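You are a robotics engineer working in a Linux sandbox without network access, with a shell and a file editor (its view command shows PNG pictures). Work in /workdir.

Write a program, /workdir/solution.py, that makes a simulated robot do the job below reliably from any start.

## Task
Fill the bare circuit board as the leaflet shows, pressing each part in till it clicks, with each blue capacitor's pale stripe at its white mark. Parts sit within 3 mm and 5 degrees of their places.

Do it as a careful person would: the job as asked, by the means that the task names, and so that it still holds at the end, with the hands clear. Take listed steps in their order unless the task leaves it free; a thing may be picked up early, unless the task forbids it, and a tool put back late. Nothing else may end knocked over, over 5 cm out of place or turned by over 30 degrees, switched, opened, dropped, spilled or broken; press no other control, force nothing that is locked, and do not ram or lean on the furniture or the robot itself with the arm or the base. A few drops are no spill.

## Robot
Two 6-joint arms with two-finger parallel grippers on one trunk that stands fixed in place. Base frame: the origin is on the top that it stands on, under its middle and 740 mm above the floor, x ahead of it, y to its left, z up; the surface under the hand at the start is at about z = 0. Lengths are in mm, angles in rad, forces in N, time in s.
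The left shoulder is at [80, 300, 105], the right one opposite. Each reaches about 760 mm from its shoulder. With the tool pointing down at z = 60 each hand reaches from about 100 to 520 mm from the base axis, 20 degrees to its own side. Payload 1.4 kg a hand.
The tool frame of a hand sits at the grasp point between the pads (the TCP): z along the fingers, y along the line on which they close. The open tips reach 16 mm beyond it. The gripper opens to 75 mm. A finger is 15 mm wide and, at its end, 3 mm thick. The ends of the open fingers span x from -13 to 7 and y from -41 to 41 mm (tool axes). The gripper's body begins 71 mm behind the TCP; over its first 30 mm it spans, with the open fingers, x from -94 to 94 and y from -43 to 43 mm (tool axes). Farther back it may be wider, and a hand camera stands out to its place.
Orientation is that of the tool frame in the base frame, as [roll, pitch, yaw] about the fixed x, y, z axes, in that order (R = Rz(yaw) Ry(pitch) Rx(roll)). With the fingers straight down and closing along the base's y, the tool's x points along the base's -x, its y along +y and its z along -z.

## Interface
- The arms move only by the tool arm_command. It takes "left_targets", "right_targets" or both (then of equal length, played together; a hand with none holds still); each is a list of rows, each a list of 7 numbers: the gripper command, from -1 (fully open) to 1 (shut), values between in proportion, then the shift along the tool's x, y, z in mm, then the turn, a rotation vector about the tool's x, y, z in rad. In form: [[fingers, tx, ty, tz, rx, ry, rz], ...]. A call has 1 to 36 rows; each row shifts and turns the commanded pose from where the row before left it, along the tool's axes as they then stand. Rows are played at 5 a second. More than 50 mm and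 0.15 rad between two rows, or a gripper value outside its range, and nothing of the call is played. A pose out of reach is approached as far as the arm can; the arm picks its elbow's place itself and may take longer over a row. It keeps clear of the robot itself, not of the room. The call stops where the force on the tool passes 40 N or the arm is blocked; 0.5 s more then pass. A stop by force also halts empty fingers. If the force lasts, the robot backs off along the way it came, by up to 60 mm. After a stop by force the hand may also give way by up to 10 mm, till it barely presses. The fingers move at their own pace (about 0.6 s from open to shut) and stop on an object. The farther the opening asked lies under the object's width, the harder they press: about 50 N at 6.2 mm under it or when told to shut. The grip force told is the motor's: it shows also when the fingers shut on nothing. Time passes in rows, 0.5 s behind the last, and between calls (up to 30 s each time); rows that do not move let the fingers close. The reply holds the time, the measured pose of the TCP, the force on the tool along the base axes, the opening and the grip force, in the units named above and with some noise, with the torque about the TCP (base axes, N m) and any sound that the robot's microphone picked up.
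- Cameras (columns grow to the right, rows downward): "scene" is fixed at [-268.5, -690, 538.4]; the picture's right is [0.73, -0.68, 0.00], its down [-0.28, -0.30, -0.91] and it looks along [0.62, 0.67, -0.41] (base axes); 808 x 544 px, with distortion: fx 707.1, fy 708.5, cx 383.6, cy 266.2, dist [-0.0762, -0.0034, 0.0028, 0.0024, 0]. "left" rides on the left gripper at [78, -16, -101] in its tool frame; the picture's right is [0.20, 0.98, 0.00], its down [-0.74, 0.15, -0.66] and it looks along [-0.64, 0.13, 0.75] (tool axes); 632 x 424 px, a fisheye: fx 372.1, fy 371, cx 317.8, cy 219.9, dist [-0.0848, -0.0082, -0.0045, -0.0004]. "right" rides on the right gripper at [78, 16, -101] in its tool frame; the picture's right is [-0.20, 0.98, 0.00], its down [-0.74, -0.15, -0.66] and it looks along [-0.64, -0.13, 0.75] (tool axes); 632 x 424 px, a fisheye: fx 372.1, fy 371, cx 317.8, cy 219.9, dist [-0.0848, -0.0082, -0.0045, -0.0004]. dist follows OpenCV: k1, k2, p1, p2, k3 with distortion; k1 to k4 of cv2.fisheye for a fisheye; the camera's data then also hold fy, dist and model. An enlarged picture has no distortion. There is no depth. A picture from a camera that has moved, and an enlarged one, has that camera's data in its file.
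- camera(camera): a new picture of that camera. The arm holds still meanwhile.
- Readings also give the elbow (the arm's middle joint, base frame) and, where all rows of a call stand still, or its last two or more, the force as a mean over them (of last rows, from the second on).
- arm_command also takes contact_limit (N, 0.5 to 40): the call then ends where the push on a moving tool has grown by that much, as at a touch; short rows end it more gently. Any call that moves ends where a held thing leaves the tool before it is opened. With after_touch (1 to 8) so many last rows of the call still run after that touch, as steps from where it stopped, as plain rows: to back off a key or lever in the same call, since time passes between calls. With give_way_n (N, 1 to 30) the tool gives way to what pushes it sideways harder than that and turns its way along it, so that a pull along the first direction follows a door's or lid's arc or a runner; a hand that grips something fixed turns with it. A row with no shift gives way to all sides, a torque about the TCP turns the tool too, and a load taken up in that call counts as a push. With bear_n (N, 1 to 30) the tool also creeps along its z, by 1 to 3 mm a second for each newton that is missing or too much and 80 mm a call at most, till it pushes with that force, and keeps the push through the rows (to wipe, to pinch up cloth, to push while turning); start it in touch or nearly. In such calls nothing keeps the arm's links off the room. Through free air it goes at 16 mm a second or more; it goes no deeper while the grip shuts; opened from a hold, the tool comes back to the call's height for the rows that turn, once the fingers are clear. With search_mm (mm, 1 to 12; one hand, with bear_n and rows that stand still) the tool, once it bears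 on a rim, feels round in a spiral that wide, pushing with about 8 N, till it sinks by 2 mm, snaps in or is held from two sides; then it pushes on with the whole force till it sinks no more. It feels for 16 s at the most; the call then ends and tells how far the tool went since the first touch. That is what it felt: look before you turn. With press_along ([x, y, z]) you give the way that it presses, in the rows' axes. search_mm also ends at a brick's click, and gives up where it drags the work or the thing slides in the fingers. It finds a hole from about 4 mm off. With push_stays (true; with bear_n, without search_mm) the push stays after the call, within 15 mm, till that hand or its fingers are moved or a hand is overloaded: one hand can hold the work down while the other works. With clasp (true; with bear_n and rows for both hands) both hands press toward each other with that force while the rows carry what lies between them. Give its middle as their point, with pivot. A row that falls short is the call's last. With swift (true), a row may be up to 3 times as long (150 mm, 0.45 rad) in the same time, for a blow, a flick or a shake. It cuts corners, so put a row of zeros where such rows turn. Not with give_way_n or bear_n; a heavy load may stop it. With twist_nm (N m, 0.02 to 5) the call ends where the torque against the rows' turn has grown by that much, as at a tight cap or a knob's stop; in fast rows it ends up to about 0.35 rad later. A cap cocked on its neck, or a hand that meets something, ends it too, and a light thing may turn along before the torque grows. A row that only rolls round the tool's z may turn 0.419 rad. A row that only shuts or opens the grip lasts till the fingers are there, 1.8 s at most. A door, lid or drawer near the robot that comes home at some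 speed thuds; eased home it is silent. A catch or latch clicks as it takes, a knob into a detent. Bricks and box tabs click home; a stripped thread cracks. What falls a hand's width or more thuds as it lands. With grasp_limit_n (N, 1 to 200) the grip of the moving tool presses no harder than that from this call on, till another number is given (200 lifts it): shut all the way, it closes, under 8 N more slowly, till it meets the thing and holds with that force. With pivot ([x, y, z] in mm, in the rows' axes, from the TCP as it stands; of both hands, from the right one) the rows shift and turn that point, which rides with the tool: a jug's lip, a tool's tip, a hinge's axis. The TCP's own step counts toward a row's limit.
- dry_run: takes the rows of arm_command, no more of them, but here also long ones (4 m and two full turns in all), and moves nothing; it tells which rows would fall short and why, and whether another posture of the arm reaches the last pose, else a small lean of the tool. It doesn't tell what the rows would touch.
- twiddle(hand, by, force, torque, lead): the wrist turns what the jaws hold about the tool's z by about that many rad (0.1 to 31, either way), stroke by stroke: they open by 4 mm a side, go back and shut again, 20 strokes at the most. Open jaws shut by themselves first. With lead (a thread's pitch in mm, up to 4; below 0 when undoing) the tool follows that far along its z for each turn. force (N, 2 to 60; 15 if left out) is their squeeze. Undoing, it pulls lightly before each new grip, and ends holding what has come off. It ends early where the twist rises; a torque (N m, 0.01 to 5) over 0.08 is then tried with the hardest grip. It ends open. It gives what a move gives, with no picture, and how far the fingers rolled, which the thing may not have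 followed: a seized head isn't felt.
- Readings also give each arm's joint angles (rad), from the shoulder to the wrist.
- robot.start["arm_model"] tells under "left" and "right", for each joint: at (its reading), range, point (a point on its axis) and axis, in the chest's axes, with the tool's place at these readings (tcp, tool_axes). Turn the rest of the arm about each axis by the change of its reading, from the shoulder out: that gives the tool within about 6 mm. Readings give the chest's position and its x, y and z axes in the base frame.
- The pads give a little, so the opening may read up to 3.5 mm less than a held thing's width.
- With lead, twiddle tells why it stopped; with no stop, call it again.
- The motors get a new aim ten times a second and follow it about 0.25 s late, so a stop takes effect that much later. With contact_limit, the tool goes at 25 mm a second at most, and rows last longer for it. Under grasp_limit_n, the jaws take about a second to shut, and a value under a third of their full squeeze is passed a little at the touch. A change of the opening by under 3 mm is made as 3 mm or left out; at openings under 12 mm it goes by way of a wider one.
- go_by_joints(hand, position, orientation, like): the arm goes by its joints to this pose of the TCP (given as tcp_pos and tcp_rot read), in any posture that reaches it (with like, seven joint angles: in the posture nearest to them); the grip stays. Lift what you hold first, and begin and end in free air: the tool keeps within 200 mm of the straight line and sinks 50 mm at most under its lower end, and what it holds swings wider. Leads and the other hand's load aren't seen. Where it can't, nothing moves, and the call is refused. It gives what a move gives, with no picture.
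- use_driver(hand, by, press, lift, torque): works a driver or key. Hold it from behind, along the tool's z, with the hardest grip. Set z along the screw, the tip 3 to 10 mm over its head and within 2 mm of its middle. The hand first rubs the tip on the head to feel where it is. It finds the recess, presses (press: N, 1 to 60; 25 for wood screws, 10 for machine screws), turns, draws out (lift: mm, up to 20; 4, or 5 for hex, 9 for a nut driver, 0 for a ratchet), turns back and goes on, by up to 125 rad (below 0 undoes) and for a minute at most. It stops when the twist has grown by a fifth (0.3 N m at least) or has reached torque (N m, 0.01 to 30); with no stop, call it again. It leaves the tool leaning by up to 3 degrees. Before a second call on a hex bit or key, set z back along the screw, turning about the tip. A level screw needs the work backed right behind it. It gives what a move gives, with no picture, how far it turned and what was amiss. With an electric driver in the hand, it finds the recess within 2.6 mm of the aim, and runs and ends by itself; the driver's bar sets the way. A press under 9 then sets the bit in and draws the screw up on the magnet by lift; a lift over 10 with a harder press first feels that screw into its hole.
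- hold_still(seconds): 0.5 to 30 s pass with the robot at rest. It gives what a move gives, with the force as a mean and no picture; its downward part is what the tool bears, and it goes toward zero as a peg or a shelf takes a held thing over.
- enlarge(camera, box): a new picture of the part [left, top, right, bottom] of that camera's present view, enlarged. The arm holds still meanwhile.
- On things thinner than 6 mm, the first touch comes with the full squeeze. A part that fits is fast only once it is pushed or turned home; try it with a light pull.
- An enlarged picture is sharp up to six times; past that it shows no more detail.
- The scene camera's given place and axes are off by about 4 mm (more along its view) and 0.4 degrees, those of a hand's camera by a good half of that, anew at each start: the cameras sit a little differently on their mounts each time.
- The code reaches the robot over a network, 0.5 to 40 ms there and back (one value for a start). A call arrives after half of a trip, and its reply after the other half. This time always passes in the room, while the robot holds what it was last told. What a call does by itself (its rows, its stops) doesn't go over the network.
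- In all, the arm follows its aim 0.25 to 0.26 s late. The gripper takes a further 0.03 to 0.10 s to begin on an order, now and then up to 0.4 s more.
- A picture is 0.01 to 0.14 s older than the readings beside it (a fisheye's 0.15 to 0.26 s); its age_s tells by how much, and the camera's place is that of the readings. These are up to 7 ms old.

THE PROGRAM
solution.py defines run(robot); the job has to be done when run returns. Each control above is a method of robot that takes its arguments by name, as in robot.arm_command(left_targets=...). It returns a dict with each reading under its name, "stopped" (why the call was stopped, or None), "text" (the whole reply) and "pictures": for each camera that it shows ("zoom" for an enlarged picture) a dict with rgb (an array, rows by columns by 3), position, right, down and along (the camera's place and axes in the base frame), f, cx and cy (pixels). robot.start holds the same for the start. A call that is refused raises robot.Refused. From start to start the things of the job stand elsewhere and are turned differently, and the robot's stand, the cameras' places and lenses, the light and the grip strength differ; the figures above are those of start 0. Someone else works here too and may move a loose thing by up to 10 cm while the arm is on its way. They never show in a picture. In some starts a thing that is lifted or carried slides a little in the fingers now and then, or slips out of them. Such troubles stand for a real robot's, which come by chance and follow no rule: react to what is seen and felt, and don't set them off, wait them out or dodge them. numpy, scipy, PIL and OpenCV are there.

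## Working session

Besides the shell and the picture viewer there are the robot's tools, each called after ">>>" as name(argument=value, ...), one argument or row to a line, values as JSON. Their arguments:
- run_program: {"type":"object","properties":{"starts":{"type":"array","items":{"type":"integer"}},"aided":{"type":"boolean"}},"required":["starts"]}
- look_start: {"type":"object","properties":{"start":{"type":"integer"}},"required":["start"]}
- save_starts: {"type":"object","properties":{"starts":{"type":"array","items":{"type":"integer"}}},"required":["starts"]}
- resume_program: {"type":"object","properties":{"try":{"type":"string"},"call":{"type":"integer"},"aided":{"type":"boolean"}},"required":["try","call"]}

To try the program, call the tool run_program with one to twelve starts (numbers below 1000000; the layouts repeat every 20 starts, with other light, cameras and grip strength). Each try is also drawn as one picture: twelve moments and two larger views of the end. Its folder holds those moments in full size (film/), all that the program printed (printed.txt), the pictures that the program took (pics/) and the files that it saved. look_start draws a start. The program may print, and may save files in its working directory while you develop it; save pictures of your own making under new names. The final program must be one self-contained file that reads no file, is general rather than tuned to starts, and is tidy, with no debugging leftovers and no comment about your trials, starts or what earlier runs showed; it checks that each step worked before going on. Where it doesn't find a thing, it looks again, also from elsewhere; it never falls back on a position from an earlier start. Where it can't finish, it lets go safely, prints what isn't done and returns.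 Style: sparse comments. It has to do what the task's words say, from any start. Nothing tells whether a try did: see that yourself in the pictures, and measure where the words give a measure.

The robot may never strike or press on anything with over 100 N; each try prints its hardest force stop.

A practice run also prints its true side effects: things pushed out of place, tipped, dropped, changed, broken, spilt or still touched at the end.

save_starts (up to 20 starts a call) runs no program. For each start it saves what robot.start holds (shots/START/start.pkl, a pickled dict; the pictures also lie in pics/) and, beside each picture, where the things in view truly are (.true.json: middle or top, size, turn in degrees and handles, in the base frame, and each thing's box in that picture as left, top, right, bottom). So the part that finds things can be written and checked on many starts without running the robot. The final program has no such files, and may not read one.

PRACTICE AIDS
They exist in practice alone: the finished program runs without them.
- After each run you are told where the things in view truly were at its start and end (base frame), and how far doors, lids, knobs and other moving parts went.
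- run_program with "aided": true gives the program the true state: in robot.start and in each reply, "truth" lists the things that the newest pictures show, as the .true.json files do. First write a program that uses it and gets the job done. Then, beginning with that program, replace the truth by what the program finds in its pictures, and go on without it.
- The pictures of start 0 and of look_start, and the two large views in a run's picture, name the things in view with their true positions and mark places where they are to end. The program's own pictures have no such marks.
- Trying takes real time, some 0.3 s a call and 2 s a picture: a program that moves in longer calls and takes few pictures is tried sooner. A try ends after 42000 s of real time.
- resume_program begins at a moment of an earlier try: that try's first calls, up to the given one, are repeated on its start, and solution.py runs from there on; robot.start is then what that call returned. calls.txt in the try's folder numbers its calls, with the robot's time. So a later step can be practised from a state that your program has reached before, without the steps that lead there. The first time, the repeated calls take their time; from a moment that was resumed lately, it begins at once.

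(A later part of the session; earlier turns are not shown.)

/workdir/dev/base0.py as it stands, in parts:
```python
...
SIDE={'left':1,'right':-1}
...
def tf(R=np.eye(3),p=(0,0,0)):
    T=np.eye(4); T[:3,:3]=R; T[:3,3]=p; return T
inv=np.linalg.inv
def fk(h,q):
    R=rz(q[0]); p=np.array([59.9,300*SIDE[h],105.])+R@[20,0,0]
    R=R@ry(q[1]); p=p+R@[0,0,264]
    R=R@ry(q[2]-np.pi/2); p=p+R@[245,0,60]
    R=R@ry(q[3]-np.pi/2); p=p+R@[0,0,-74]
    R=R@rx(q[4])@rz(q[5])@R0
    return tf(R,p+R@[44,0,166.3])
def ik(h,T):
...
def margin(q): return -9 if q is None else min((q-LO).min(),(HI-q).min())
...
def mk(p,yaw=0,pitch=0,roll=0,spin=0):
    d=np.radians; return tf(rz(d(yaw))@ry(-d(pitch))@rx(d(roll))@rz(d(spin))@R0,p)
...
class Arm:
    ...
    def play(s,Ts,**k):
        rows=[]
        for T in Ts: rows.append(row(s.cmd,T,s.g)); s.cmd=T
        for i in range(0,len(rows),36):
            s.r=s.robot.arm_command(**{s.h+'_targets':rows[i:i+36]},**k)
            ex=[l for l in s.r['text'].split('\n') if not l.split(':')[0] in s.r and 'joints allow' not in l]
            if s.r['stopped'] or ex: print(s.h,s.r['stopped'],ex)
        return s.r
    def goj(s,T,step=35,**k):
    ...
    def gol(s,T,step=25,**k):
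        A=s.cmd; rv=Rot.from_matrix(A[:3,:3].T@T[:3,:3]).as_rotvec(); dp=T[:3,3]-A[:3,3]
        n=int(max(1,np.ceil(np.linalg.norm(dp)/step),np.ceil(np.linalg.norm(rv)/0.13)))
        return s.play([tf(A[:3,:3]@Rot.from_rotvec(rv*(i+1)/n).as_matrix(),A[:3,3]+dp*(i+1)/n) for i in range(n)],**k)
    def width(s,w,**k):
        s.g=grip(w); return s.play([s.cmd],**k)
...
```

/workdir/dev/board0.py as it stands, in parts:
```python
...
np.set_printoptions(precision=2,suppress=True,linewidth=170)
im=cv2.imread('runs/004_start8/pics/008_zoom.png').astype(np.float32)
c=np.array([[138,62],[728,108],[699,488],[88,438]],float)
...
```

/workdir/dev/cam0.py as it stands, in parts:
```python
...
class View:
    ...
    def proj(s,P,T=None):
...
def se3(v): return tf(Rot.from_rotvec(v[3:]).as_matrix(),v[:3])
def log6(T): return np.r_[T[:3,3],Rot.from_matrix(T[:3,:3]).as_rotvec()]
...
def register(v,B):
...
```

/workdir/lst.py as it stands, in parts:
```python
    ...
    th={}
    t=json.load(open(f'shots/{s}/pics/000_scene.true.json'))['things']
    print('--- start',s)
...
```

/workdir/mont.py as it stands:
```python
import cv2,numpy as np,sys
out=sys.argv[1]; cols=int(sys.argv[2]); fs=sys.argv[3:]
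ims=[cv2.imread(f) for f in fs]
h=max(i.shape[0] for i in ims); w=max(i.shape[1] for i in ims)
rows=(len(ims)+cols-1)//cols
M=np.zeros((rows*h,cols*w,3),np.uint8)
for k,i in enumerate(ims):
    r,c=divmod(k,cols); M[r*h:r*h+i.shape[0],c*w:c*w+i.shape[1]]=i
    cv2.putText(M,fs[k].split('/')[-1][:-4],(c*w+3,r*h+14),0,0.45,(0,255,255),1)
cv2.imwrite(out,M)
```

View /workdir/a.png

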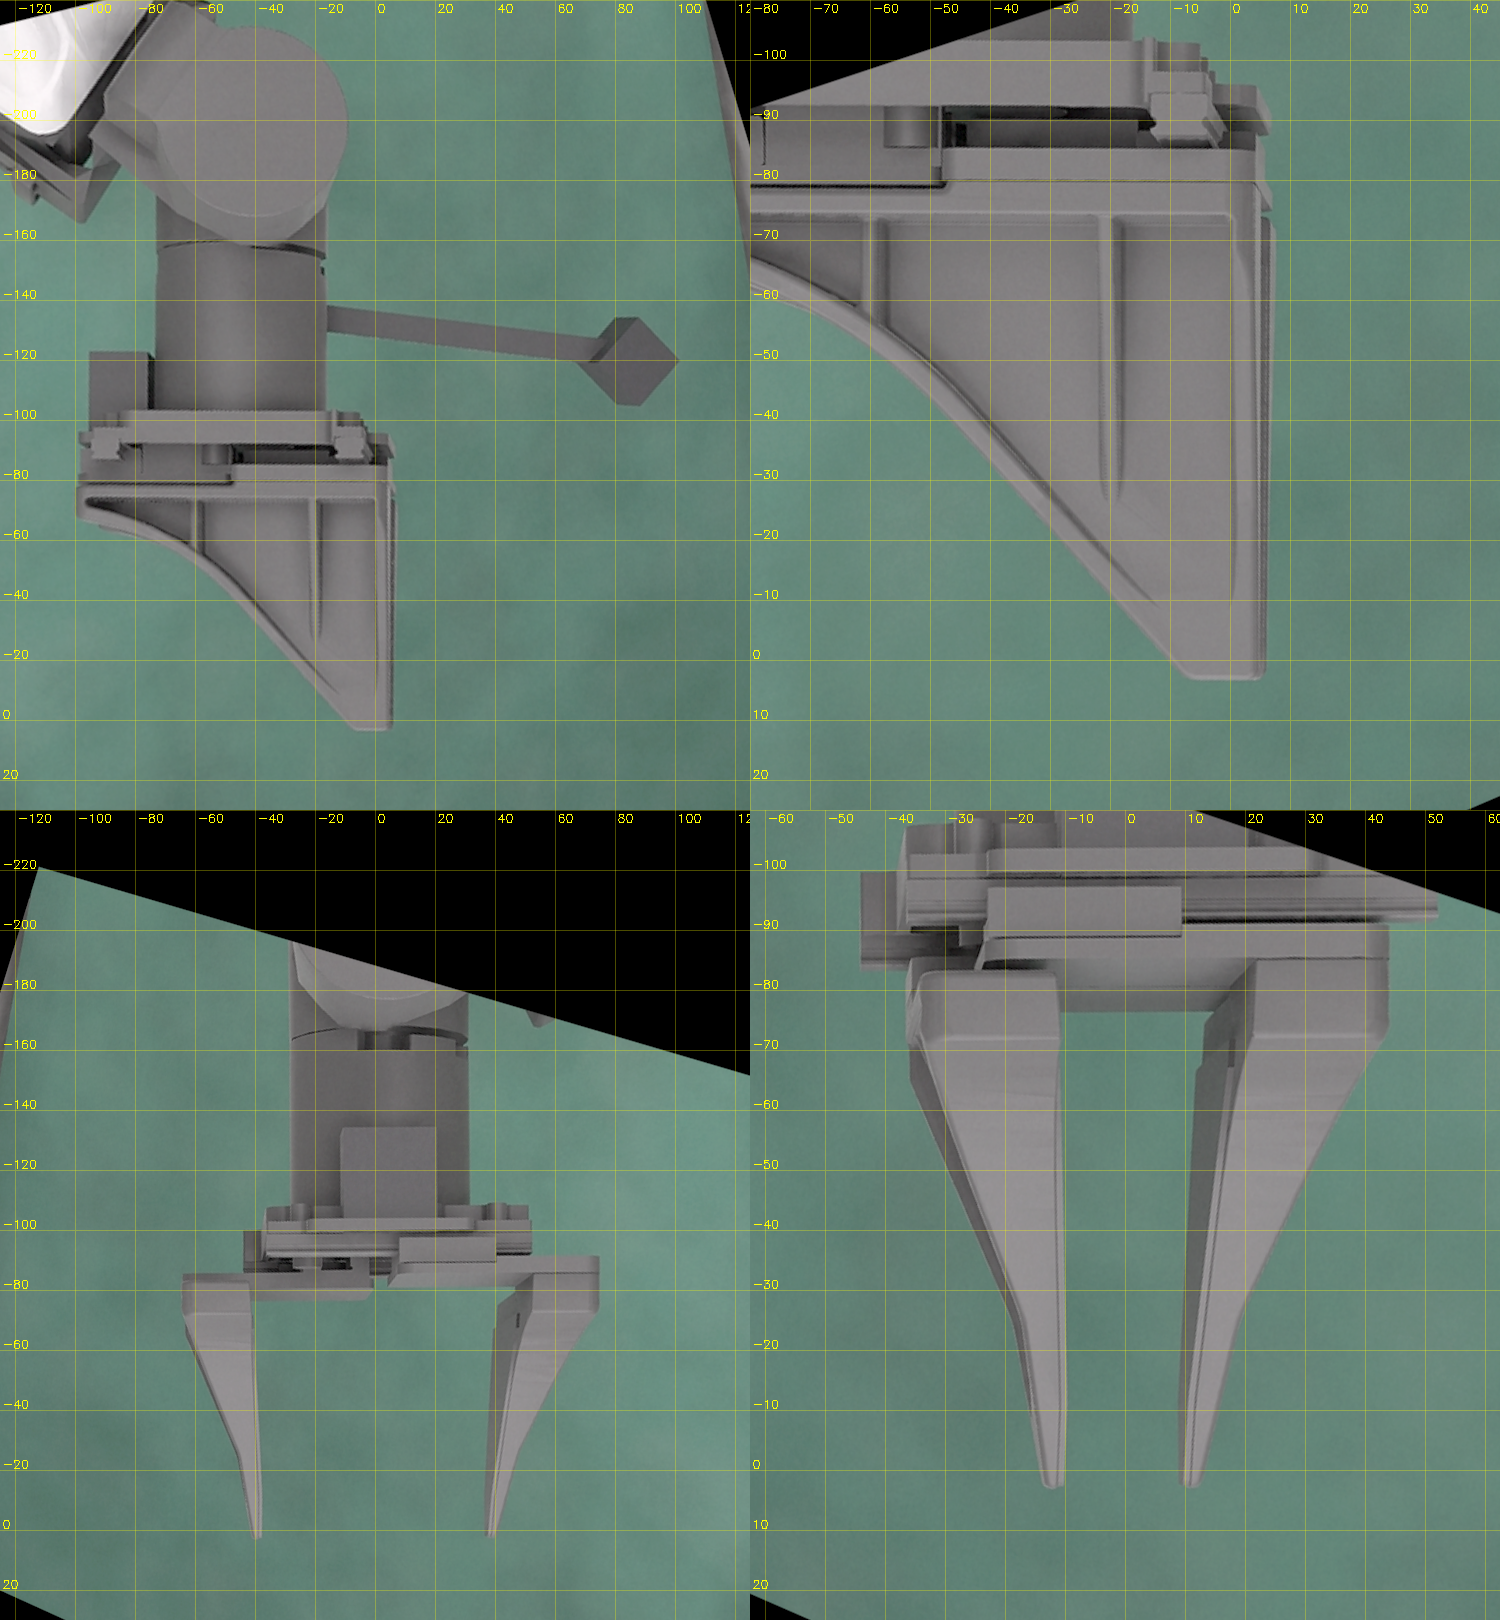

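```bash
cd /workdir
cat > dev/cal0.py <<'E'
MOUNT={'left':se3(np.array([78.22,-16.54,-100.32,-.5991,-.4891,1.3027])),'right':se3(np.array([78.15,16.23,-100.26,-.5132,-.6329,1.6892]))}
def grav(q):
    a=q[1]; b=a+q[2]-np.pi/2; c=b+q[3]-np.pi/2
    t4=-(1.77*.05+.9*.10*np.cos(q[4]))*np.sin(c)*9.81; t3=t4+9.81*(2.26*.245*np.cos(b)+2.7*.06*np.sin(b)); t2=t3+9.81*3.5*.264*np.sin(a)
    return np.array([0,t2,t3,t4,-.6*np.sin(q[4])*np.cos(c),0])
K0=np.array([0,.7,-1.,5,5,0])*1e-3
class CArm(Arm):
    def __init__(s,robot,h):
        Arm.__init__(s,robot,h); s.x=np.zeros(24); s.obs=[]
    def model(s,q,x=None):
        x=s.x if x is None else x
        return se3(x[12:18])@fk(s.h,q+x[:6]+(K0+x[18:])*grav(q))
    def cam(s,q,x=None):
        x=s.x if x is None else x
        return s.model(q,x)@tf(p=x[6:9])@MOUNT[s.h]@tf(Rot.from_rotvec(x[9:12]).as_matrix())
    def read(s,T):
        P=inv(se3(s.x[12:18]))@T; q=ik(s.h,P)
        return fk(s.h,q-s.x[:6]-(K0+s.x[18:])*grav(q))
    @property
    def W(s): return s.model(ik(s.h,s.T))
    def look(s,B=None,box=None,add=True):
        if box is None: v=View(s.robot.camera(camera=s.h)['pictures'][s.h]); q=ik(s.h,v.T0@inv(MOUNT[s.h])); v.T=s.cam(q)
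        else: v=View(s.robot.enlarge(camera=s.h,box=box)['pictures']['zoom']); q=ik(s.h,s.T); v.T=s.cam(q)@inv(s.T@MOUNT[s.h])@v.T0
        v.q=q; v.Tk=v.T.copy(); v.ok=False; v.h=s.h; v.w=s.r[s.h+'_width']
        if B is not None:
            r=register(v,B); v.ok=r is not None and len(r[0])>=8
            if not v.ok: v.T=v.Tk.copy()
            elif add: s.obs.append((q,v.T)); s.fit()
        return v
    def fit(s):
        sg=np.r_[[.04]*6,[2]*3,[.005]*3,[4]*3,[.01]*3,[1e-3,1e-3,1e-3,5e-3,5e-3,1e-3]]
        f=lambda x:np.r_[np.ravel([log6(inv(s.cam(q,x))@T)*[1,1,1,200,200,200] for q,T in s.obs])/.5,x/sg]
        s.x=least_squares(f,s.x,x_scale=sg,max_nfev=6).x
    def calibrate(s,B,n=8):
        rng=np.random.default_rng(1); sd=SIDE[s.h]; Ts=[]
        while len(Ts)<n:
            T=mk(B[:3,3]+[rng.uniform(-120,20),rng.uniform(-40,120)*sd,rng.uniform(90,200)],rng.uniform(10,70)*-sd,rng.uniform(-5,45),rng.uniform(-30,30),rng.uniform(-90,90))
            if margin(ik(s.h,T))<0.08: continue
            c=(T@MOUNT[s.h])[:3,3]; v=B[:3,3]-c
            if v@T[:3,:3]@[-0.45,0.13*sd,0.88]/np.linalg.norm(v)<0.94 or c[2]<160: continue
            Ts.append(T)
        Ts.sort(key=lambda T:ik(s.h,T)[5]); s.park()
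        for T in Ts: s.goj(T); s.play([T]); s.look(B)
        s.park(); print(s.h,len(s.obs),np.degrees(s.x[:6]),s.x[6:9])
    def park(s): s.goj(mk([300,330*SIDE[s.h],200],0,35))
    def fix(s,T,n=4,tol=.3):
        R=s.read(T)
        for i in range(n):
            e=R@inv(s.T)
            if np.linalg.norm(R[:3,3]-s.T[:3,3])<tol: break
            s.play([e@s.cmd,e@s.cmd])
        return s.W[:3,3]-T[:3,3]
E
cat > dev/e4.py <<'E'
def run(robot):
    B=tf(p=(403,30,33)); a=CArm(robot,'left'); a.calibrate(B)
    def G(x,y,z,yaw=-30): return mk([x,y,z],yaw,0,0,0)
    def zoom(p,h=50):
        u=View(robot.start['pictures']['scene']).proj(p); robot.enlarge(camera='scene',box=[int(u[0]-h),int(u[1]-h*.67),int(u[0]+h),int(u[1]+h*.67)])
    a.goj(a.read(mk([450,200,150],-20,15))); a.width(55); a.goj(a.read(G(488,190,100))); a.gol(a.read(G(488,190,66))); print(a.fix(G(488,190,66)))
    a.width(0); print(a.r['left_width'],a.r['left_finger_force']); a.look(); zoom([488,190,40])
    H=inv(a.W)@tf(p=(488,190,17)); print('tip in hand',H[:3,3])
    a.gol(a.read(G(488,190,100))); a.look(box=[200,60,440,260])
    for dx,dy,y in ((0,5,63),(0,2,63),(1.5,0,63),(0,1,63),(0,0,63)):
        T=lambda z:tf(p=(444+dx,30+y+dy,33+z))@inv(H)
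        a.gol(a.read(T(25))); a.gol(a.read(T(4))); print('hover',dx,dy,a.fix(T(4)))
        v=a.look(B,add=False); print('vis',v.ok,(v.T@inv(v.Tk)@a.W@H)[:3,3]-[444,30+y,33])
        for i in range(8):
            a.gol(tf(p=(0,0,-2))@a.cmd); print(i,(a.W@H)[:3,3]-[444,30+y,33],a.r['left_contact_force'])
        zoom([444,30+y,40],35)
    for i in range(8):
        a.gol(tf(p=(0,0,-3))@a.cmd); print(i,(a.W@H)[:3,3]-[444,30+y,33],a.r['left_contact_force'])
    print(a.r['text'][-300:])
E
cat dev/base0.py dev/cam0.py dev/cal0.py dev/e4.py > solution.py; python3 - <<'E'
exec(open('/workdir/solution.py').read())
for p in ([488,190,100],[444,93,110],[488,190,66]): print(ik('left',mk(p,-30)))
print(ik('left',mk([450,200,150],-20,15)))
E
```

```text
None
None
[-0.28  0.97  0.63  1.54 -0.   -0.25]
[-0.25  0.46  1.15  1.28 -0.03 -0.09]
```

>>> run_program(
  starts=[8],
  aided=true,
)

```text
start 8: the program crashed; ended at 30 s after 28 calls; force stops 0; side effects: none; picture: runs/009_start8/film.png
truly, at the start (base frame, mm): cartridge fuse middle [546.0, -221.0, 20.0], turned -33.0 degrees; red header middle [198.0, 16.0, 5.0], turned 26.0 degrees; film capacitor middle [429.0, 227.0, 21.0], turned -171.0 degrees; film capacitor middle [362.0, -254.0, 21.0], turned 6.0 degrees; power relay middle [193.0, 215.0, 14.0], turned 78.0 degrees; cement resistor middle [193.0, 126.0, 5.0], turned 1.0 degrees; cement resistor middle [522.0, 125.0, 20.0], turned -4.0 degrees; finned rectifier middle [395.0, -286.0, 14.0], turned 10.0 degrees; ring choke middle [472.0, -285.0, 17.0], turned -47.0 degrees; electrolytic capacitor middle [543.0, 281.0, 31.0], turned 28.0 degrees; electrolytic capacitor middle [488.0, 190.0, 45.0], turned -90.0 degrees; electrolytic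 capacitor middle [502.0, -168.0, 30.0], turned -63.0 degrees; electrolytic capacitor middle [528.0, -299.0, 15.0], turned -102.0 degrees; bare board middle [403.0, 30.0, 38.0], turned -90.0 degrees; board kit pallet middle [493.0, 30.0, 20.0], turned -90.0 degrees; leaflet middle [664.0, 30.0, 148.0], turned -90.0 degrees
truly, at the end (base frame, mm): cartridge fuse middle [546.0, -221.0, 20.0], turned -33.0 degrees; red header middle [198.0, 16.0, 5.0], turned 26.0 degrees; film capacitor middle [429.0, 227.0, 21.0], turned -171.0 degrees; film capacitor middle [362.0, -254.0, 21.0], turned 6.0 degrees; power relay middle [193.0, 215.0, 14.0], turned 78.0 degrees; cement resistor middle [193.0, 126.0, 5.0], turned 1.0 degrees; cement resistor middle [522.0, 125.0, 20.0], turned -4.0 degrees; finned rectifier middle [395.0, -286.0, 14.0], turned 10.0 degrees; ring choke middle [472.0, -285.0, 17.0], turned -47.0 degrees; electrolytic capacitor middle [543.0, 281.0, 31.0], turned 28.0 degrees; electrolytic capacitor middle [488.0, 190.0, 45.0], turned -90.0 degrees; electrolytic capacitor middle [502.0, -168.0, 30.0], turned -63.0 degrees; electrolytic capacitor middle [528.0, -299.0, 15.0], turned -102.0 degrees; bare board middle [403.0, 30.0, 38.0], turned -90.0 degrees; board kit pallet middle [493.0, 30.0, 20.0], turned -90.0 degrees; leaflet middle [664.0, 30.0, 148.0], turned -90.0 degrees
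left 8 [-0.42 -0.05  0.16 -2.    0.04 -3.32] [ 0.86  1.08 -1.91]
Traceback (most recent call last):
  File "solution.py", line 185, in run
    a.goj(a.read(mk([450,200,150],-20,15))); a.width(55); a.goj(a.read(G(488,190,100))); a.gol(a.read(G(488,190,66))); print(a.fix(G(488,190,66)))
                                                                ~~~~~~^^^^^^^^^^^^^^^^
  File "solution.py", line 145, in read
    return fk(s.h,q-s.x[:6]-(K0+s.x[18:])*grav(q))
                  ~^~~~~~~~
TypeError: unsupported operand type(s) for -: 'NoneType' and 'float'
```

```bash
cd /workdir; sed -i 's/def G(x,y,z,yaw=-30): return mk(\[x,y,z\],yaw,0,0,0)/def G(x,y,z,yaw=-25): return mk([x,y,z],yaw,20,0,0)/' dev/e4.py; cat dev/base0.py dev/cam0.py dev/cal0.py dev/e4.py > solution.py; python3 - <<'E'
exec(open('/workdir/solution.py').read())
for p in ([488,190,100],[444,93,110],[488,190,66],[444,93,70]): print(ik('left',mk(p,-25,20)))
E
```

```text
[-0.24  0.51  1.27  1.01 -0.07 -0.18]
[-0.5   0.49  1.27  1.03  0.02  0.06]
[-0.24  0.52  1.4   0.88 -0.07 -0.18]
[-0.5   0.49  1.43  0.88  0.02  0.06]
```

>>> run_program(
  starts=[8],
  aided=true,
)

```text
start 8: the program ran to its end; ended at 102 s after 127 calls; force stops 0; side effects: cb cap1 is still touched; picture: runs/010_start8/film.png
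truly, at the start (base frame, mm): cartridge fuse middle [546.0, -221.0, 20.0], turned -33.0 degrees; red header middle [198.0, 16.0, 5.0], turned 26.0 degrees; film capacitor middle [429.0, 227.0, 21.0], turned -171.0 degrees; film capacitor middle [362.0, -254.0, 21.0], turned 6.0 degrees; power relay middle [193.0, 215.0, 14.0], turned 78.0 degrees; cement resistor middle [193.0, 126.0, 5.0], turned 1.0 degrees; cement resistor middle [522.0, 125.0, 20.0], turned -4.0 degrees; finned rectifier middle [395.0, -286.0, 14.0], turned 10.0 degrees; ring choke middle [472.0, -285.0, 17.0], turned -47.0 degrees; electrolytic capacitor middle [543.0, 281.0, 31.0], turned 28.0 degrees; electrolytic capacitor middle [488.0, 190.0, 45.0], turned -90.0 degrees; electrolytic capacitor middle [502.0, -168.0, 30.0], turned -63.0 degrees; electrolytic capacitor middle [528.0, -299.0, 15.0], turned -102.0 degrees; bare board middle [403.0, 30.0, 38.0], turned -90.0 degrees; board kit pallet middle [493.0, 30.0, 20.0], turned -90.0 degrees; leaflet middle [664.0, 30.0, 148.0], turned -90.0 degrees
truly, at the end (base frame, mm): cartridge fuse middle [546.0, -221.0, 20.0], turned -33.0 degrees; white header middle [562.0, 301.0, 20.0], turned -56.0 degrees; red header middle [198.0, 16.0, 5.0], turned 26.0 degrees; film capacitor middle [429.0, 227.0, 21.0], turned -171.0 degrees; film capacitor middle [362.0, -254.0, 21.0], turned 6.0 degrees; power relay middle [193.0, 215.0, 14.0], turned 78.0 degrees; cement resistor middle [193.0, 126.0, 5.0], turned 1.0 degrees; cement resistor middle [522.0, 125.0, 20.0], turned -4.0 degrees; finned rectifier middle [395.0, -286.0, 14.0], turned 10.0 degrees; ring choke middle [472.0, -285.0, 17.0], turned -47.0 degrees; electrolytic capacitor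 middle [543.0, 281.0, 31.0], turned 28.0 degrees; electrolytic capacitor middle [443.0, 94.0, 60.0], turned -90.0 degrees; electrolytic capacitor middle [502.0, -168.0, 30.0], turned -63.0 degrees; electrolytic capacitor middle [528.0, -299.0, 15.0], turned -102.0 degrees; bare board middle [403.0, 30.0, 38.0], turned -90.0 degrees; board kit pallet middle [493.0, 30.0, 20.0], turned -90.0 degrees
7]
[ 0.4  -0.08  0.22]
30.9 54.9
tip in hand [16.91 -0.04 45.37]
hover 0 5 [ 0.25 -0.42  1.71]
vis True [0.02 4.23 5.03]
0 [1.1  4.04 4.12] [2.2, -0.9, 0.5]
1 [1.11 4.04 3.72] [0.2, -0.4, 0.3]
2 [0.85 4.88 0.73] [0.4, -0.3, -0.3]
3 [ 0.34  4.04 -0.17] [-1.4, 0.2, 0.0]
4 [ 0.54  4.55 -0.26] [2.2, -1.1, 4.0]
5 [ 0.63  4.51 -0.24] [2.1, -0.6, 4.1]
6 [ 0.62  4.48 -0.32] [1.9, -0.1, 4.7]
7 [ 0.9   4.69 -0.24] [0.9, -0.2, 5.8]
hover 0 2 [-0.75 -0.69  0.56]
vis True [-1.14  1.65  3.81]
0 [-0.2   1.09  4.18] [-0.1, 0.6, -0.8]
1 [0.21 0.98 3.11] [1.0, 0.1, 0.4]
2 [-0.03  0.67  0.81] [0.7, -0.9, 0.3]
3 [-0.02  0.67  0.51] [0.9, -0.4, 1.7]
4 [ 0.21  0.73 -0.16] [0.6, 0.6, 2.0]
5 [ 0.32  0.84 -0.56] [1.7, -0.3, 2.9]
6 [ 0.61  0.5  -0.74] [1.7, -0.8, 4.9]
7 [ 0.61  0.6  -1.04] [1.2, -0.5, 4.3]
hover 1.5 0 [0.32 0.01 2.07]
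vis True [ 0.36  0.55 -0.47]
0 [ 1.54 -0.3   4.77] [0.0, -0.1, -1.2]
1 [ 1.86 -0.28  3.17] [0.3, 0.2, -1.4]
2 [ 1.39 -0.23  1.55] [-1.1, 0.2, -1.2]
3 [1.41 0.18 0.75] [1.3, 0.0, 1.5]
4 [ 1.28 -0.09  0.59] [1.0, 1.1, 2.5]
5 [ 1.1  -0.05 -0.23] [0.3, -1.0, 2.4]
6 [ 1.34  0.1  -0.5 ] [-1.2, 0.4, 2.4]
7 [ 1.51  0.54 -0.35] [0.9, -0.7, 3.6]
hover 0 1 [ 0.18  0.04 -2.04]
vis True [0.26 0.75 0.19]
0 [0.21 1.18 1.86] [1.5, -0.6, -0.5]
1 [0.12 1.19 0.76] [1.2, -0.3, 0.8]
2 [0.31 1.16 0.38] [1.7, -0.4, 1.3]
3 [ 0.52  1.57 -0.31] [2.2, -1.0, 4.2]
4 [ 0.61  1.44 -0.7 ] [1.3, -0.9, 4.6]
5 [ 0.45  1.22 -1.07] [1.6, -0.2, 5.1]
6 [ 0.43  1.25 -1.05] [2.1, -0.4, 4.2]
7 [ 0.47  1.23 -1.24] [1.1, -0.6, 5.6]
hover 0 0 [-0.06  0.21 -1.03]
vis True [ 0.36  0.49 -0.19]
0 [0.02 0.37 2.87] [1.5, -0.3, -0.8]
1 [0.25 0.49 0.67] [0.9, -0.7, -0.6]
2 [0.25 0.39 0.27] [2.0, -0.3, 0.8]
3 [ 0.15  0.36 -0.01] [3.1, -1.1, 2.7]
4 [ 0.15  0.36 -0.21] [2.2, -0.6, 3.1]
5 [ 0.15  0.33 -0.38] [2.5, -1.1, 2.7]
6 [ 0.53  0.37 -0.64] [-0.1, -0.4, 3.1]
7 [ 0.44  0.28 -0.59] [0.6, -1.7, 4.5]
0 [ 0.43  0.24 -0.67] [1.8, 0.2, 5.7]
1 [ 0.71  0.86 -0.99] [3.1, -0.9, 4.3]
2 [ 0.34 -0.01 -1.27] [0.0, 0.3, 6.5]
3 [ 0.44  0.1  -1.47] [-0.3, 1.0, 8.1]
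4 [ 0.53  0.17 -1.74] [-0.2, -0.6, 10.2]
5 [ 0.52  0.11 -1.97] [-1.6, 0.7, 10.2]
6 [ 0.44  0.12 -2.24] [-1.1, 1.1, 12.2]
7 [ 0.57  0.07 -2.28] [-0.3, 0.8, 11.4]
5.1
right_finger_force: 0.0
right_joint angles: [0.009, 0.454, 0.0, 1.286, 1.431, 1.567, 0.009]
right_elbow: [196.0, -299.2, 342.0]
left joints allow a turn about the tool's z of: [2.269, -1.92]
chest position: [-0.1, 0.0, 105.1]
chest axes: [[1.0, 0.0, 0.0002], [0.0, 1.0, 0.0], [-0.0002, 0.0, 1.0]]
```

```bash
cd /workdir; d=$(ls -d runs/* | tail -1); head -40 $d/printed.txt | cut -c1-200; ls $d/pics | grep png | tail -14 | tr '\n' ' '
```

```text
left 8 [-0.53  0.12  0.02 -2.04  0.04 -3.24] [ 0.85  1.13 -1.37]
[ 0.4  -0.08  0.22]
30.9 54.9
tip in hand [16.91 -0.04 45.37]
hover 0 5 [ 0.25 -0.42  1.71]
vis True [0.02 4.23 5.03]
0 [1.1  4.04 4.12] [2.2, -0.9, 0.5]
1 [1.11 4.04 3.72] [0.2, -0.4, 0.3]
2 [0.85 4.88 0.73] [0.4, -0.3, -0.3]
3 [ 0.34  4.04 -0.17] [-1.4, 0.2, 0.0]
4 [ 0.54  4.55 -0.26] [2.2, -1.1, 4.0]
5 [ 0.63  4.51 -0.24] [2.1, -0.6, 4.1]
6 [ 0.62  4.48 -0.32] [1.9, -0.1, 4.7]
7 [ 0.9   4.69 -0.24] [0.9, -0.2, 5.8]
hover 0 2 [-0.75 -0.69  0.56]
vis True [-1.14  1.65  3.81]
0 [-0.2   1.09  4.18] [-0.1, 0.6, -0.8]
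1 [0.21 0.98 3.11] [1.0, 0.1, 0.4]
2 [-0.03  0.67  0.81] [0.7, -0.9, 0.3]
3 [-0.02  0.67  0.51] [0.9, -0.4, 1.7]
4 [ 0.21  0.73 -0.16] [0.6, 0.6, 2.0]
5 [ 0.32  0.84 -0.56] [1.7, -0.3, 2.9]
6 [ 0.61  0.5  -0.74] [1.7, -0.8, 4.9]
7 [ 0.61  0.6  -1.04] [1.2, -0.5, 4.3]
hover 1.5 0 [0.32 0.01 2.07]
vis True [ 0.36  0.55 -0.47]
0 [ 1.54 -0.3   4.77] [0.0, -0.1, -1.2]
1 [ 1.86 -0.28  3.17] [0.3, 0.2, -1.4]
2 [ 1.39 -0.23  1.55] [-1.1, 0.2, -1.2]
3 [1.41 0.18 0.75] [1.3, 0.0, 1.5]
4 [ 1.28 -0.09  0.59] [1.0, 1.1, 2.5]
5 [ 1.1  -0.05 -0.23] [0.3, -1.0, 2.4]
6 [ 1.34  0.1  -0.5 ] [-1.2, 0.4, 2.4]
7 [ 1.51  0.54 -0.35] [0.9, -0.7, 3.6]
hover 0 1 [ 0.18  0.04 -2.04]
vis True [0.26 0.75 0.19]
0 [0.21 1.18 1.86] [1.5, -0.6, -0.5]
1 [0.12 1.19 0.76] [1.2, -0.3, 0.8]
2 [0.31 1.16 0.38] [1.7, -0.4, 1.3]
3 [ 0.52  1.57 -0.31] [2.2, -1.0, 4.2]
029_left.png 042_left.png 043_zoom.png 045_zoom.png 053_left.png 063_zoom.png 071_left.png 081_zoom.png 089_left.png 099_zoom.png 107_left.png 117_zoom.png 125_left.png 135_zoom.png 
```

```bash
cd /workdir; P=runs/010_start8/pics; python3 mont.py a.png 2 $P/063_zoom.png $P/135_zoom.png $P/045_zoom.png $P/125_left.png
```

```text
(no output)
```

View /workdir/a.png

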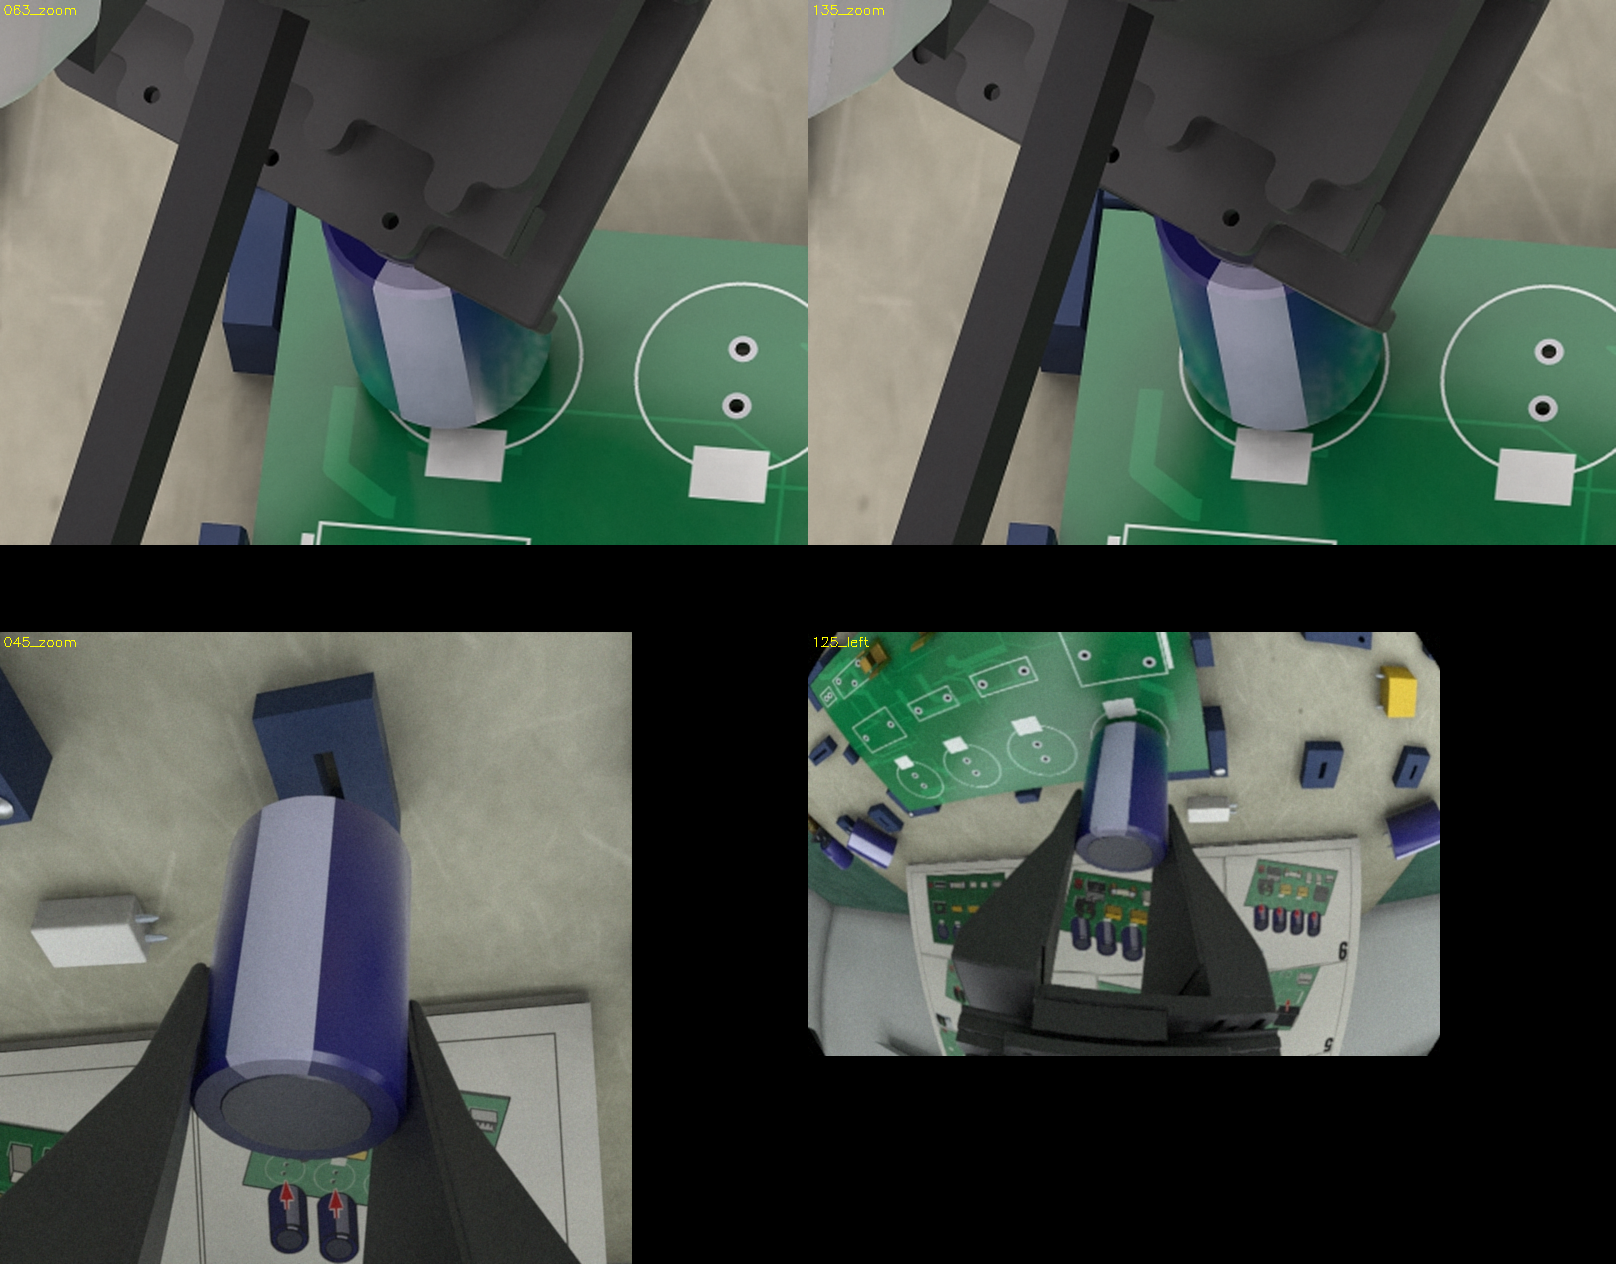

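```bash
cd /workdir; grep -n enlarge runs/010_start8/calls.txt | tr '\n' ';'; cat > dev/e5.py <<'E'
def run(robot):
    a=CArm(robot,'left'); a.g=1; p0=a.T[:3,3]
    dn=(a.T[:3,:3].T@[0,0,-1]).tolist()
    def show(): print(a.r['time_s'],a.T[:3,3]-p0,a.r['left_contact_force'],a.r['left_width'])
    show()
    a.play([a.cmd]*2,bear_n=10,search_mm=4,press_along=dn); show()
    a.play([a.cmd]*2); show()
    a.play([a.cmd]*10,bear_n=25,press_along=dn); show()
    a.play([a.cmd]*10,bear_n=30,press_along=dn); show()
    robot.enlarge(camera='scene',box=[310,175,380,222])
E
cat dev/base0.py dev/cam0.py dev/cal0.py dev/e5.py > solution.py
```

```text
37:37 37.5 s enlarge;39:39 38.4 s enlarge;55:55 50.2 s enlarge;71:71 61.6 s enlarge;87:87 73.0 s enlarge;103:103 84.4 s enlarge;119:119 95.9 s enlarge;
```

>>> resume_program(
  try="010_start8",
  call=118,
)

```text
start 8: the program ran to its end; ended at 119 s after 5 calls; force stops 0; side effects: cb cap1 is still touched; picture: runs/011_start8/film.png
truly, at the start (base frame, mm): cartridge fuse middle [546.0, -221.0, 20.0], turned -33.0 degrees; red header middle [198.0, 16.0, 5.0], turned 26.0 degrees; film capacitor middle [429.0, 227.0, 21.0], turned -171.0 degrees; film capacitor middle [362.0, -254.0, 21.0], turned 6.0 degrees; power relay middle [193.0, 215.0, 14.0], turned 78.0 degrees; cement resistor middle [193.0, 126.0, 5.0], turned 1.0 degrees; cement resistor middle [522.0, 125.0, 20.0], turned -4.0 degrees; finned rectifier middle [395.0, -286.0, 14.0], turned 10.0 degrees; ring choke middle [472.0, -285.0, 17.0], turned -47.0 degrees; electrolytic capacitor middle [543.0, 281.0, 31.0], turned 28.0 degrees; electrolytic capacitor middle [488.0, 190.0, 45.0], turned -90.0 degrees; electrolytic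 capacitor middle [502.0, -168.0, 30.0], turned -63.0 degrees; electrolytic capacitor middle [528.0, -299.0, 15.0], turned -102.0 degrees; bare board middle [403.0, 30.0, 38.0], turned -90.0 degrees; board kit pallet middle [493.0, 30.0, 20.0], turned -90.0 degrees; leaflet middle [664.0, 30.0, 148.0], turned -90.0 degrees
truly, at the end (base frame, mm): cartridge fuse middle [546.0, -221.0, 20.0], turned -33.0 degrees; white header middle [562.0, 301.0, 20.0], turned -56.0 degrees; red header middle [198.0, 16.0, 5.0], turned 26.0 degrees; film capacitor middle [429.0, 227.0, 21.0], turned -171.0 degrees; film capacitor middle [362.0, -254.0, 21.0], turned 6.0 degrees; power relay middle [193.0, 215.0, 14.0], turned 78.0 degrees; cement resistor middle [193.0, 126.0, 5.0], turned 1.0 degrees; cement resistor middle [522.0, 125.0, 20.0], turned -4.0 degrees; finned rectifier middle [395.0, -286.0, 14.0], turned 10.0 degrees; ring choke middle [472.0, -285.0, 17.0], turned -47.0 degrees; electrolytic capacitor middle [543.0, 281.0, 31.0], turned 28.0 degrees; electrolytic capacitor middle [444.0, 93.0, 56.0], turned -91.0 degrees; electrolytic capacitor middle [502.0, -168.0, 30.0], turned -63.0 degrees; electrolytic capacitor middle [528.0, -299.0, 15.0], turned -102.0 degrees; bare board middle [403.0, 30.0, 38.0], turned -90.0 degrees; board kit pallet middle [493.0, 30.0, 20.0], turned -90.0 degrees
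95.9 [0. 0. 0.] [1.0, -0.8, 4.8] 30.9
113.0 [ 0.8  0.7 -2.5] [-3.7, 1.4, 5.3] 30.9
113.9 [ 0.8  0.7 -2.4] [-2.9, 0.5, 6.6] 30.9
116.4 [-0.1  0.8 -5. ] [-6.0, 1.9, 20.7] 30.9
118.9 [-0.2  0.8 -8.6] [-8.2, 4.7, 25.5] 30.9
```

```bash
cd /workdir; python3 - <<'E'
s=open('dev/base0.py').read()
s=s.replace("if not l.split(':')[0] in s.r and 'joints allow' not in l]","if not l.startswith(('left_','right_','time_s','chest')) and 'joints allow' not in l]")
open('dev/base0.py','w').write(s)
E
cat > dev/e5.py <<'E'
def run(robot):
    a=CArm(robot,'left'); a.g=1; B=tf(p=(403,30,34)); a.look(B); v0=a.look(B); H=inv(v0.T)@tf(p=(443.3,93.7,34)); p0=a.T[:3,3]
    dn=(a.T[:3,:3].T@[0,0,-1]).tolist()
    def show():
        v=a.look(B,add=False); X=v.T@H
        print(a.r['time_s'],a.T[:3,3]-p0,X[:3,3]-[444,93,34],np.degrees(log6(X)[3:]),a.r['left_contact_force'],a.r.get('left_mean force'))
    show()
    for f in (4,8,12,16,20,25,30):
        a.play([a.cmd]*10,bear_n=f,press_along=dn,push_stays=True); show()
    a.play([a.cmd]*2); show()
    a.play([a.cmd]*2,bear_n=25,search_mm=3,press_along=dn); show()
    print(list(a.r))
    a.width(45); show(); a.gol(tf(p=(0,0,30))@a.cmd)
E
cat dev/base0.py dev/cam0.py dev/cal0.py dev/e5.py > solution.py
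```

```text
(no output)
```

>>> resume_program(
  try="010_start8",
  call=118,
)

```text
start 8: the program ran to its end; ended at 137 s after 24 calls; force stops 0; side effects: none; picture: runs/012_start8/film.png
truly, at the start (base frame, mm): cartridge fuse middle [546.0, -221.0, 20.0], turned -33.0 degrees; red header middle [198.0, 16.0, 5.0], turned 26.0 degrees; film capacitor middle [429.0, 227.0, 21.0], turned -171.0 degrees; film capacitor middle [362.0, -254.0, 21.0], turned 6.0 degrees; power relay middle [193.0, 215.0, 14.0], turned 78.0 degrees; cement resistor middle [193.0, 126.0, 5.0], turned 1.0 degrees; cement resistor middle [522.0, 125.0, 20.0], turned -4.0 degrees; finned rectifier middle [395.0, -286.0, 14.0], turned 10.0 degrees; ring choke middle [472.0, -285.0, 17.0], turned -47.0 degrees; electrolytic capacitor middle [543.0, 281.0, 31.0], turned 28.0 degrees; electrolytic capacitor middle [488.0, 190.0, 45.0], turned -90.0 degrees; electrolytic capacitor middle [502.0, -168.0, 30.0], turned -63.0 degrees; electrolytic capacitor middle [528.0, -299.0, 15.0], turned -102.0 degrees; bare board middle [403.0, 30.0, 38.0], turned -90.0 degrees; board kit pallet middle [493.0, 30.0, 20.0], turned -90.0 degrees; leaflet middle [664.0, 30.0, 148.0], turned -90.0 degrees
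truly, at the end (base frame, mm): cartridge fuse middle [546.0, -221.0, 20.0], turned -33.0 degrees; white header middle [562.0, 301.0, 20.0], turned -56.0 degrees; red header middle [198.0, 16.0, 5.0], turned 26.0 degrees; film capacitor middle [429.0, 227.0, 21.0], turned -171.0 degrees; film capacitor middle [362.0, -254.0, 21.0], turned 6.0 degrees; power relay middle [193.0, 215.0, 14.0], turned 78.0 degrees; cement resistor middle [193.0, 126.0, 5.0], turned 1.0 degrees; cement resistor middle [522.0, 125.0, 20.0], turned -4.0 degrees; finned rectifier middle [395.0, -286.0, 14.0], turned 10.0 degrees; ring choke middle [472.0, -285.0, 17.0], turned -47.0 degrees; electrolytic capacitor middle [543.0, 281.0, 31.0], turned 28.0 degrees; electrolytic capacitor middle [443.0, 93.0, 57.0], turned -90.0 degrees; electrolytic capacitor middle [502.0, -168.0, 30.0], turned -63.0 degrees; electrolytic capacitor middle [528.0, -299.0, 15.0], turned -102.0 degrees; bare board middle [403.0, 30.0, 38.0], turned -90.0 degrees; board kit pallet middle [493.0, 30.0, 20.0], turned -90.0 degrees
95.9 [0. 0. 0.] [-0.71  0.7   0.02] [0.01 0.   0.01] [1.0, -0.8, 4.8] None
99.4 [ 0.1  0.1 -0.1] [-0.69  0.68 -0.03] [-0.01  0.    0.01] [0.3, -0.2, 3.2] [0.37, -0.18, 3.9]
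102.2 [-0.2  0.1 -0.7] [-0.82  0.69 -0.24] [-0.31 -0.61  0.07] [-0.1, 0.3, 8.3] [-0.11, 0.3, 6.62]
105.0 [-0.5  0.1 -1.5] [-0.9   0.68 -0.58] [-0.5  -0.94  0.12] [-0.6, 0.5, 11.5] [-0.17, 0.37, 10.59]
107.9 [-1.   0.2 -2.3] [-0.95  0.65 -0.92] [-0.86 -1.58  0.17] [-2.3, 1.3, 13.5] [-1.44, 0.9, 13.8]
110.7 [-1.3  0.1 -4. ] [-1.02  0.6  -2.37] [-1.18 -2.21  0.26] [-3.5, 1.6, 17.2] [-3.27, 1.65, 17.16]
left None ['heard: snap']
113.6 [-1.5 -0.3 -7. ] [-0.92  0.54 -4.25] [-1.57 -2.99  0.28] [-6.5, 3.6, 24.6] [-5.47, 2.72, 21.19]
116.4 [ -1.6   0.  -11. ] [-0.26  0.19 -4.33] [-2.03 -3.8   0.31] [-8.2, 3.5, 25.0] [-7.28, 3.66, 25.89]
117.6 [ -1.6  -0.3 -11.5] [-0.02  0.09 -4.36] [-2.1  -3.96  0.34] [-7.9, 4.5, 24.8] [-8.42, 3.91, 25.93]
left None ['the left tool went since the first touch: [-0.4, 0.2, 0.1]']
134.7 [-1.1  2.5 -6.3] [ 0.42 -0.08 -4.3 ] [-2.57 -4.81  0.01] [0.0, -0.2, 7.4] [-1.55, 0.76, 9.4]
['stopped', 'text', 'time_s', 'left_tcp_pos', 'left_tcp_rot', 'left_contact_force', 'left_mean force', 'left_ft_torque', 'left_width', 'left_finger_force', 'left_joint angles', 'left_elbow', 'right_tcp_pos', 'right_tcp_rot', 'right_contact_force', 'right_mean force', 'right_ft_torque', 'right_width', 'right_finger_force', 'right_joint angles', 'right_elbow', "left joints allow a turn about the tool's z of", 'the left tool went since the first touch', 'chest position', 'chest axes', 'pictures']
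135.9 [-10.8   8.5 -25.3] [-12.42   8.22 -24.92] [-0.48 -1.08 -0.6 ] [-0.2, -0.3, 0.8] [-0.65, -0.48, 1.99]
```

```bash
cd /workdir
cat > dev/t.py <<'E'
exec(open('dev/base0.py').read()); exec(open('dev/cam0.py').read())
import json
def load(f):
    p=json.load(open(f[:-3]+'json')); p['rgb']=cv2.imread(f)[...,::-1].copy(); return View(p)
P='runs/004_start8/pics/'; B=tf(p=(403,30,34))
v=load(P+'008_zoom.png'); r=register(v,B); print(r[2],v.T[:3,3],v.T0[:3,3])
T=v.T0; W,uv=r[:2]
x=least_squares(lambda x:np.r_[(v.proj(W,T@se3(x))-uv).ravel()/.2,x[:3]/4,x[3:]/.007],np.zeros(6)).x; T=T@se3(x); print(x)
S=4; xs=110-np.arange(260*S)/S; ys=240-np.arange(480*S)/S; X,Y=np.meshgrid(xs,ys,indexing='ij'); out=np.zeros(X.shape+(3,),np.uint8)
xs=140-np.arange(320*3)/3; ys=300-np.arange(600*3)/3; X,Y=np.meshgrid(xs,ys,indexing='ij'); out=np.zeros(X.shape+(3,),np.uint8)
for f in ['000_scene','001_zoom','009_zoom','010_zoom','011_zoom','012_zoom','013_zoom','008_zoom']:
    v=load(P+f+'.png'); v.T=T; uv=v.proj(np.stack([X+403,Y+30,0*X+23],-1)).astype(np.float32)
    im=cv2.remap(v.rgb,uv[...,0],uv[...,1],cv2.INTER_LINEAR); m=(uv[...,0]>1)&(uv[...,0]<806)&(uv[...,1]>1)&(uv[...,1]<542); out[m]=im[m]
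o=out[...,::-1].copy(); g=o.copy()
for a in range(-300,300,20):
    cv2.line(g,((300-a)*3,0),((300-a)*3,2000),(0,255,255)); cv2.line(g,(0,(140-a)*3),(2000,(140-a)*3),(0,255,255))
o=cv2.addWeighted(o,.8,g,.2,0)
for a in range(-300,300,20): cv2.putText(o,str(a),((300-a)*3,12),0,.4,(0,255,255)); cv2.putText(o,str(a),(0,(140-a)*3),0,.4,(0,255,255))
cv2.imwrite('a.png',o)
f=out.astype(float); m=(f[...,2]>f[...,0]*1.3)&(f[...,2]>f[...,1]*1.15)&(f[...,1]>f[...,0]*1.1)&(f[...,2]>70)
lab,n=ni.label(ni.binary_opening(m,iterations=2))
for sl in ni.find_objects(lab):
    a,b,c,d=140-sl[0].start/3,140-sl[0].stop/3,300-sl[1].start/3,300-sl[1].stop/3
    if (a-b)*(c-d)>60: print('x %.1f..%.1f y %.1f..%.1f'%(b,a,d,c))
E
python3 dev/t.py
```

```text
0.22112711583530775 [ -38.56  -29.64 1057.15] [ -38.2  -29.1 1051.8]
[ 0.22 -1.3  -5.16  0.01 -0.01 -0.  ]
x 68.7..100.7 y -171.0..-149.0
x 69.0..100.3 y 218.7..240.3
x 68.7..100.3 y -241.0..-219.3
x 74.0..80.3 y -5.0..6.7
x 71.7..79.7 y 74.7..97.0
x 71.7..79.7 y -96.0..-74.0
x 48.3..75.0 y -105.0..-97.0
x 48.3..74.7 y 98.0..106.0
x 0.7..13.0 y -103.0..-96.3
x 0.7..12.7 y 98.3..104.7
x -23.3..2.7 y 142.7..176.3
x -17.3..-3.3 y 217.7..251.3
x -17.3..-3.3 y -179.7..-140.3
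x -17.3..-3.3 y -251.7..-218.0
x -65.0..-39.3 y -105.0..-97.0
x -65.0..-39.7 y 98.0..106.0
x -67.0..-60.3 y -5.3..7.0
x -70.7..-62.3 y 74.7..97.0
x -71.0..-62.3 y -96.0..-73.7
x -121.3..-99.3 y -231.7..-197.7
x -117.0..-103.3 y 244.0..265.0
x -117.0..-103.3 y 194.3..215.0
x -117.0..-103.3 y 136.7..162.7
x -117.3..-103.3 y -159.3..-140.3
```

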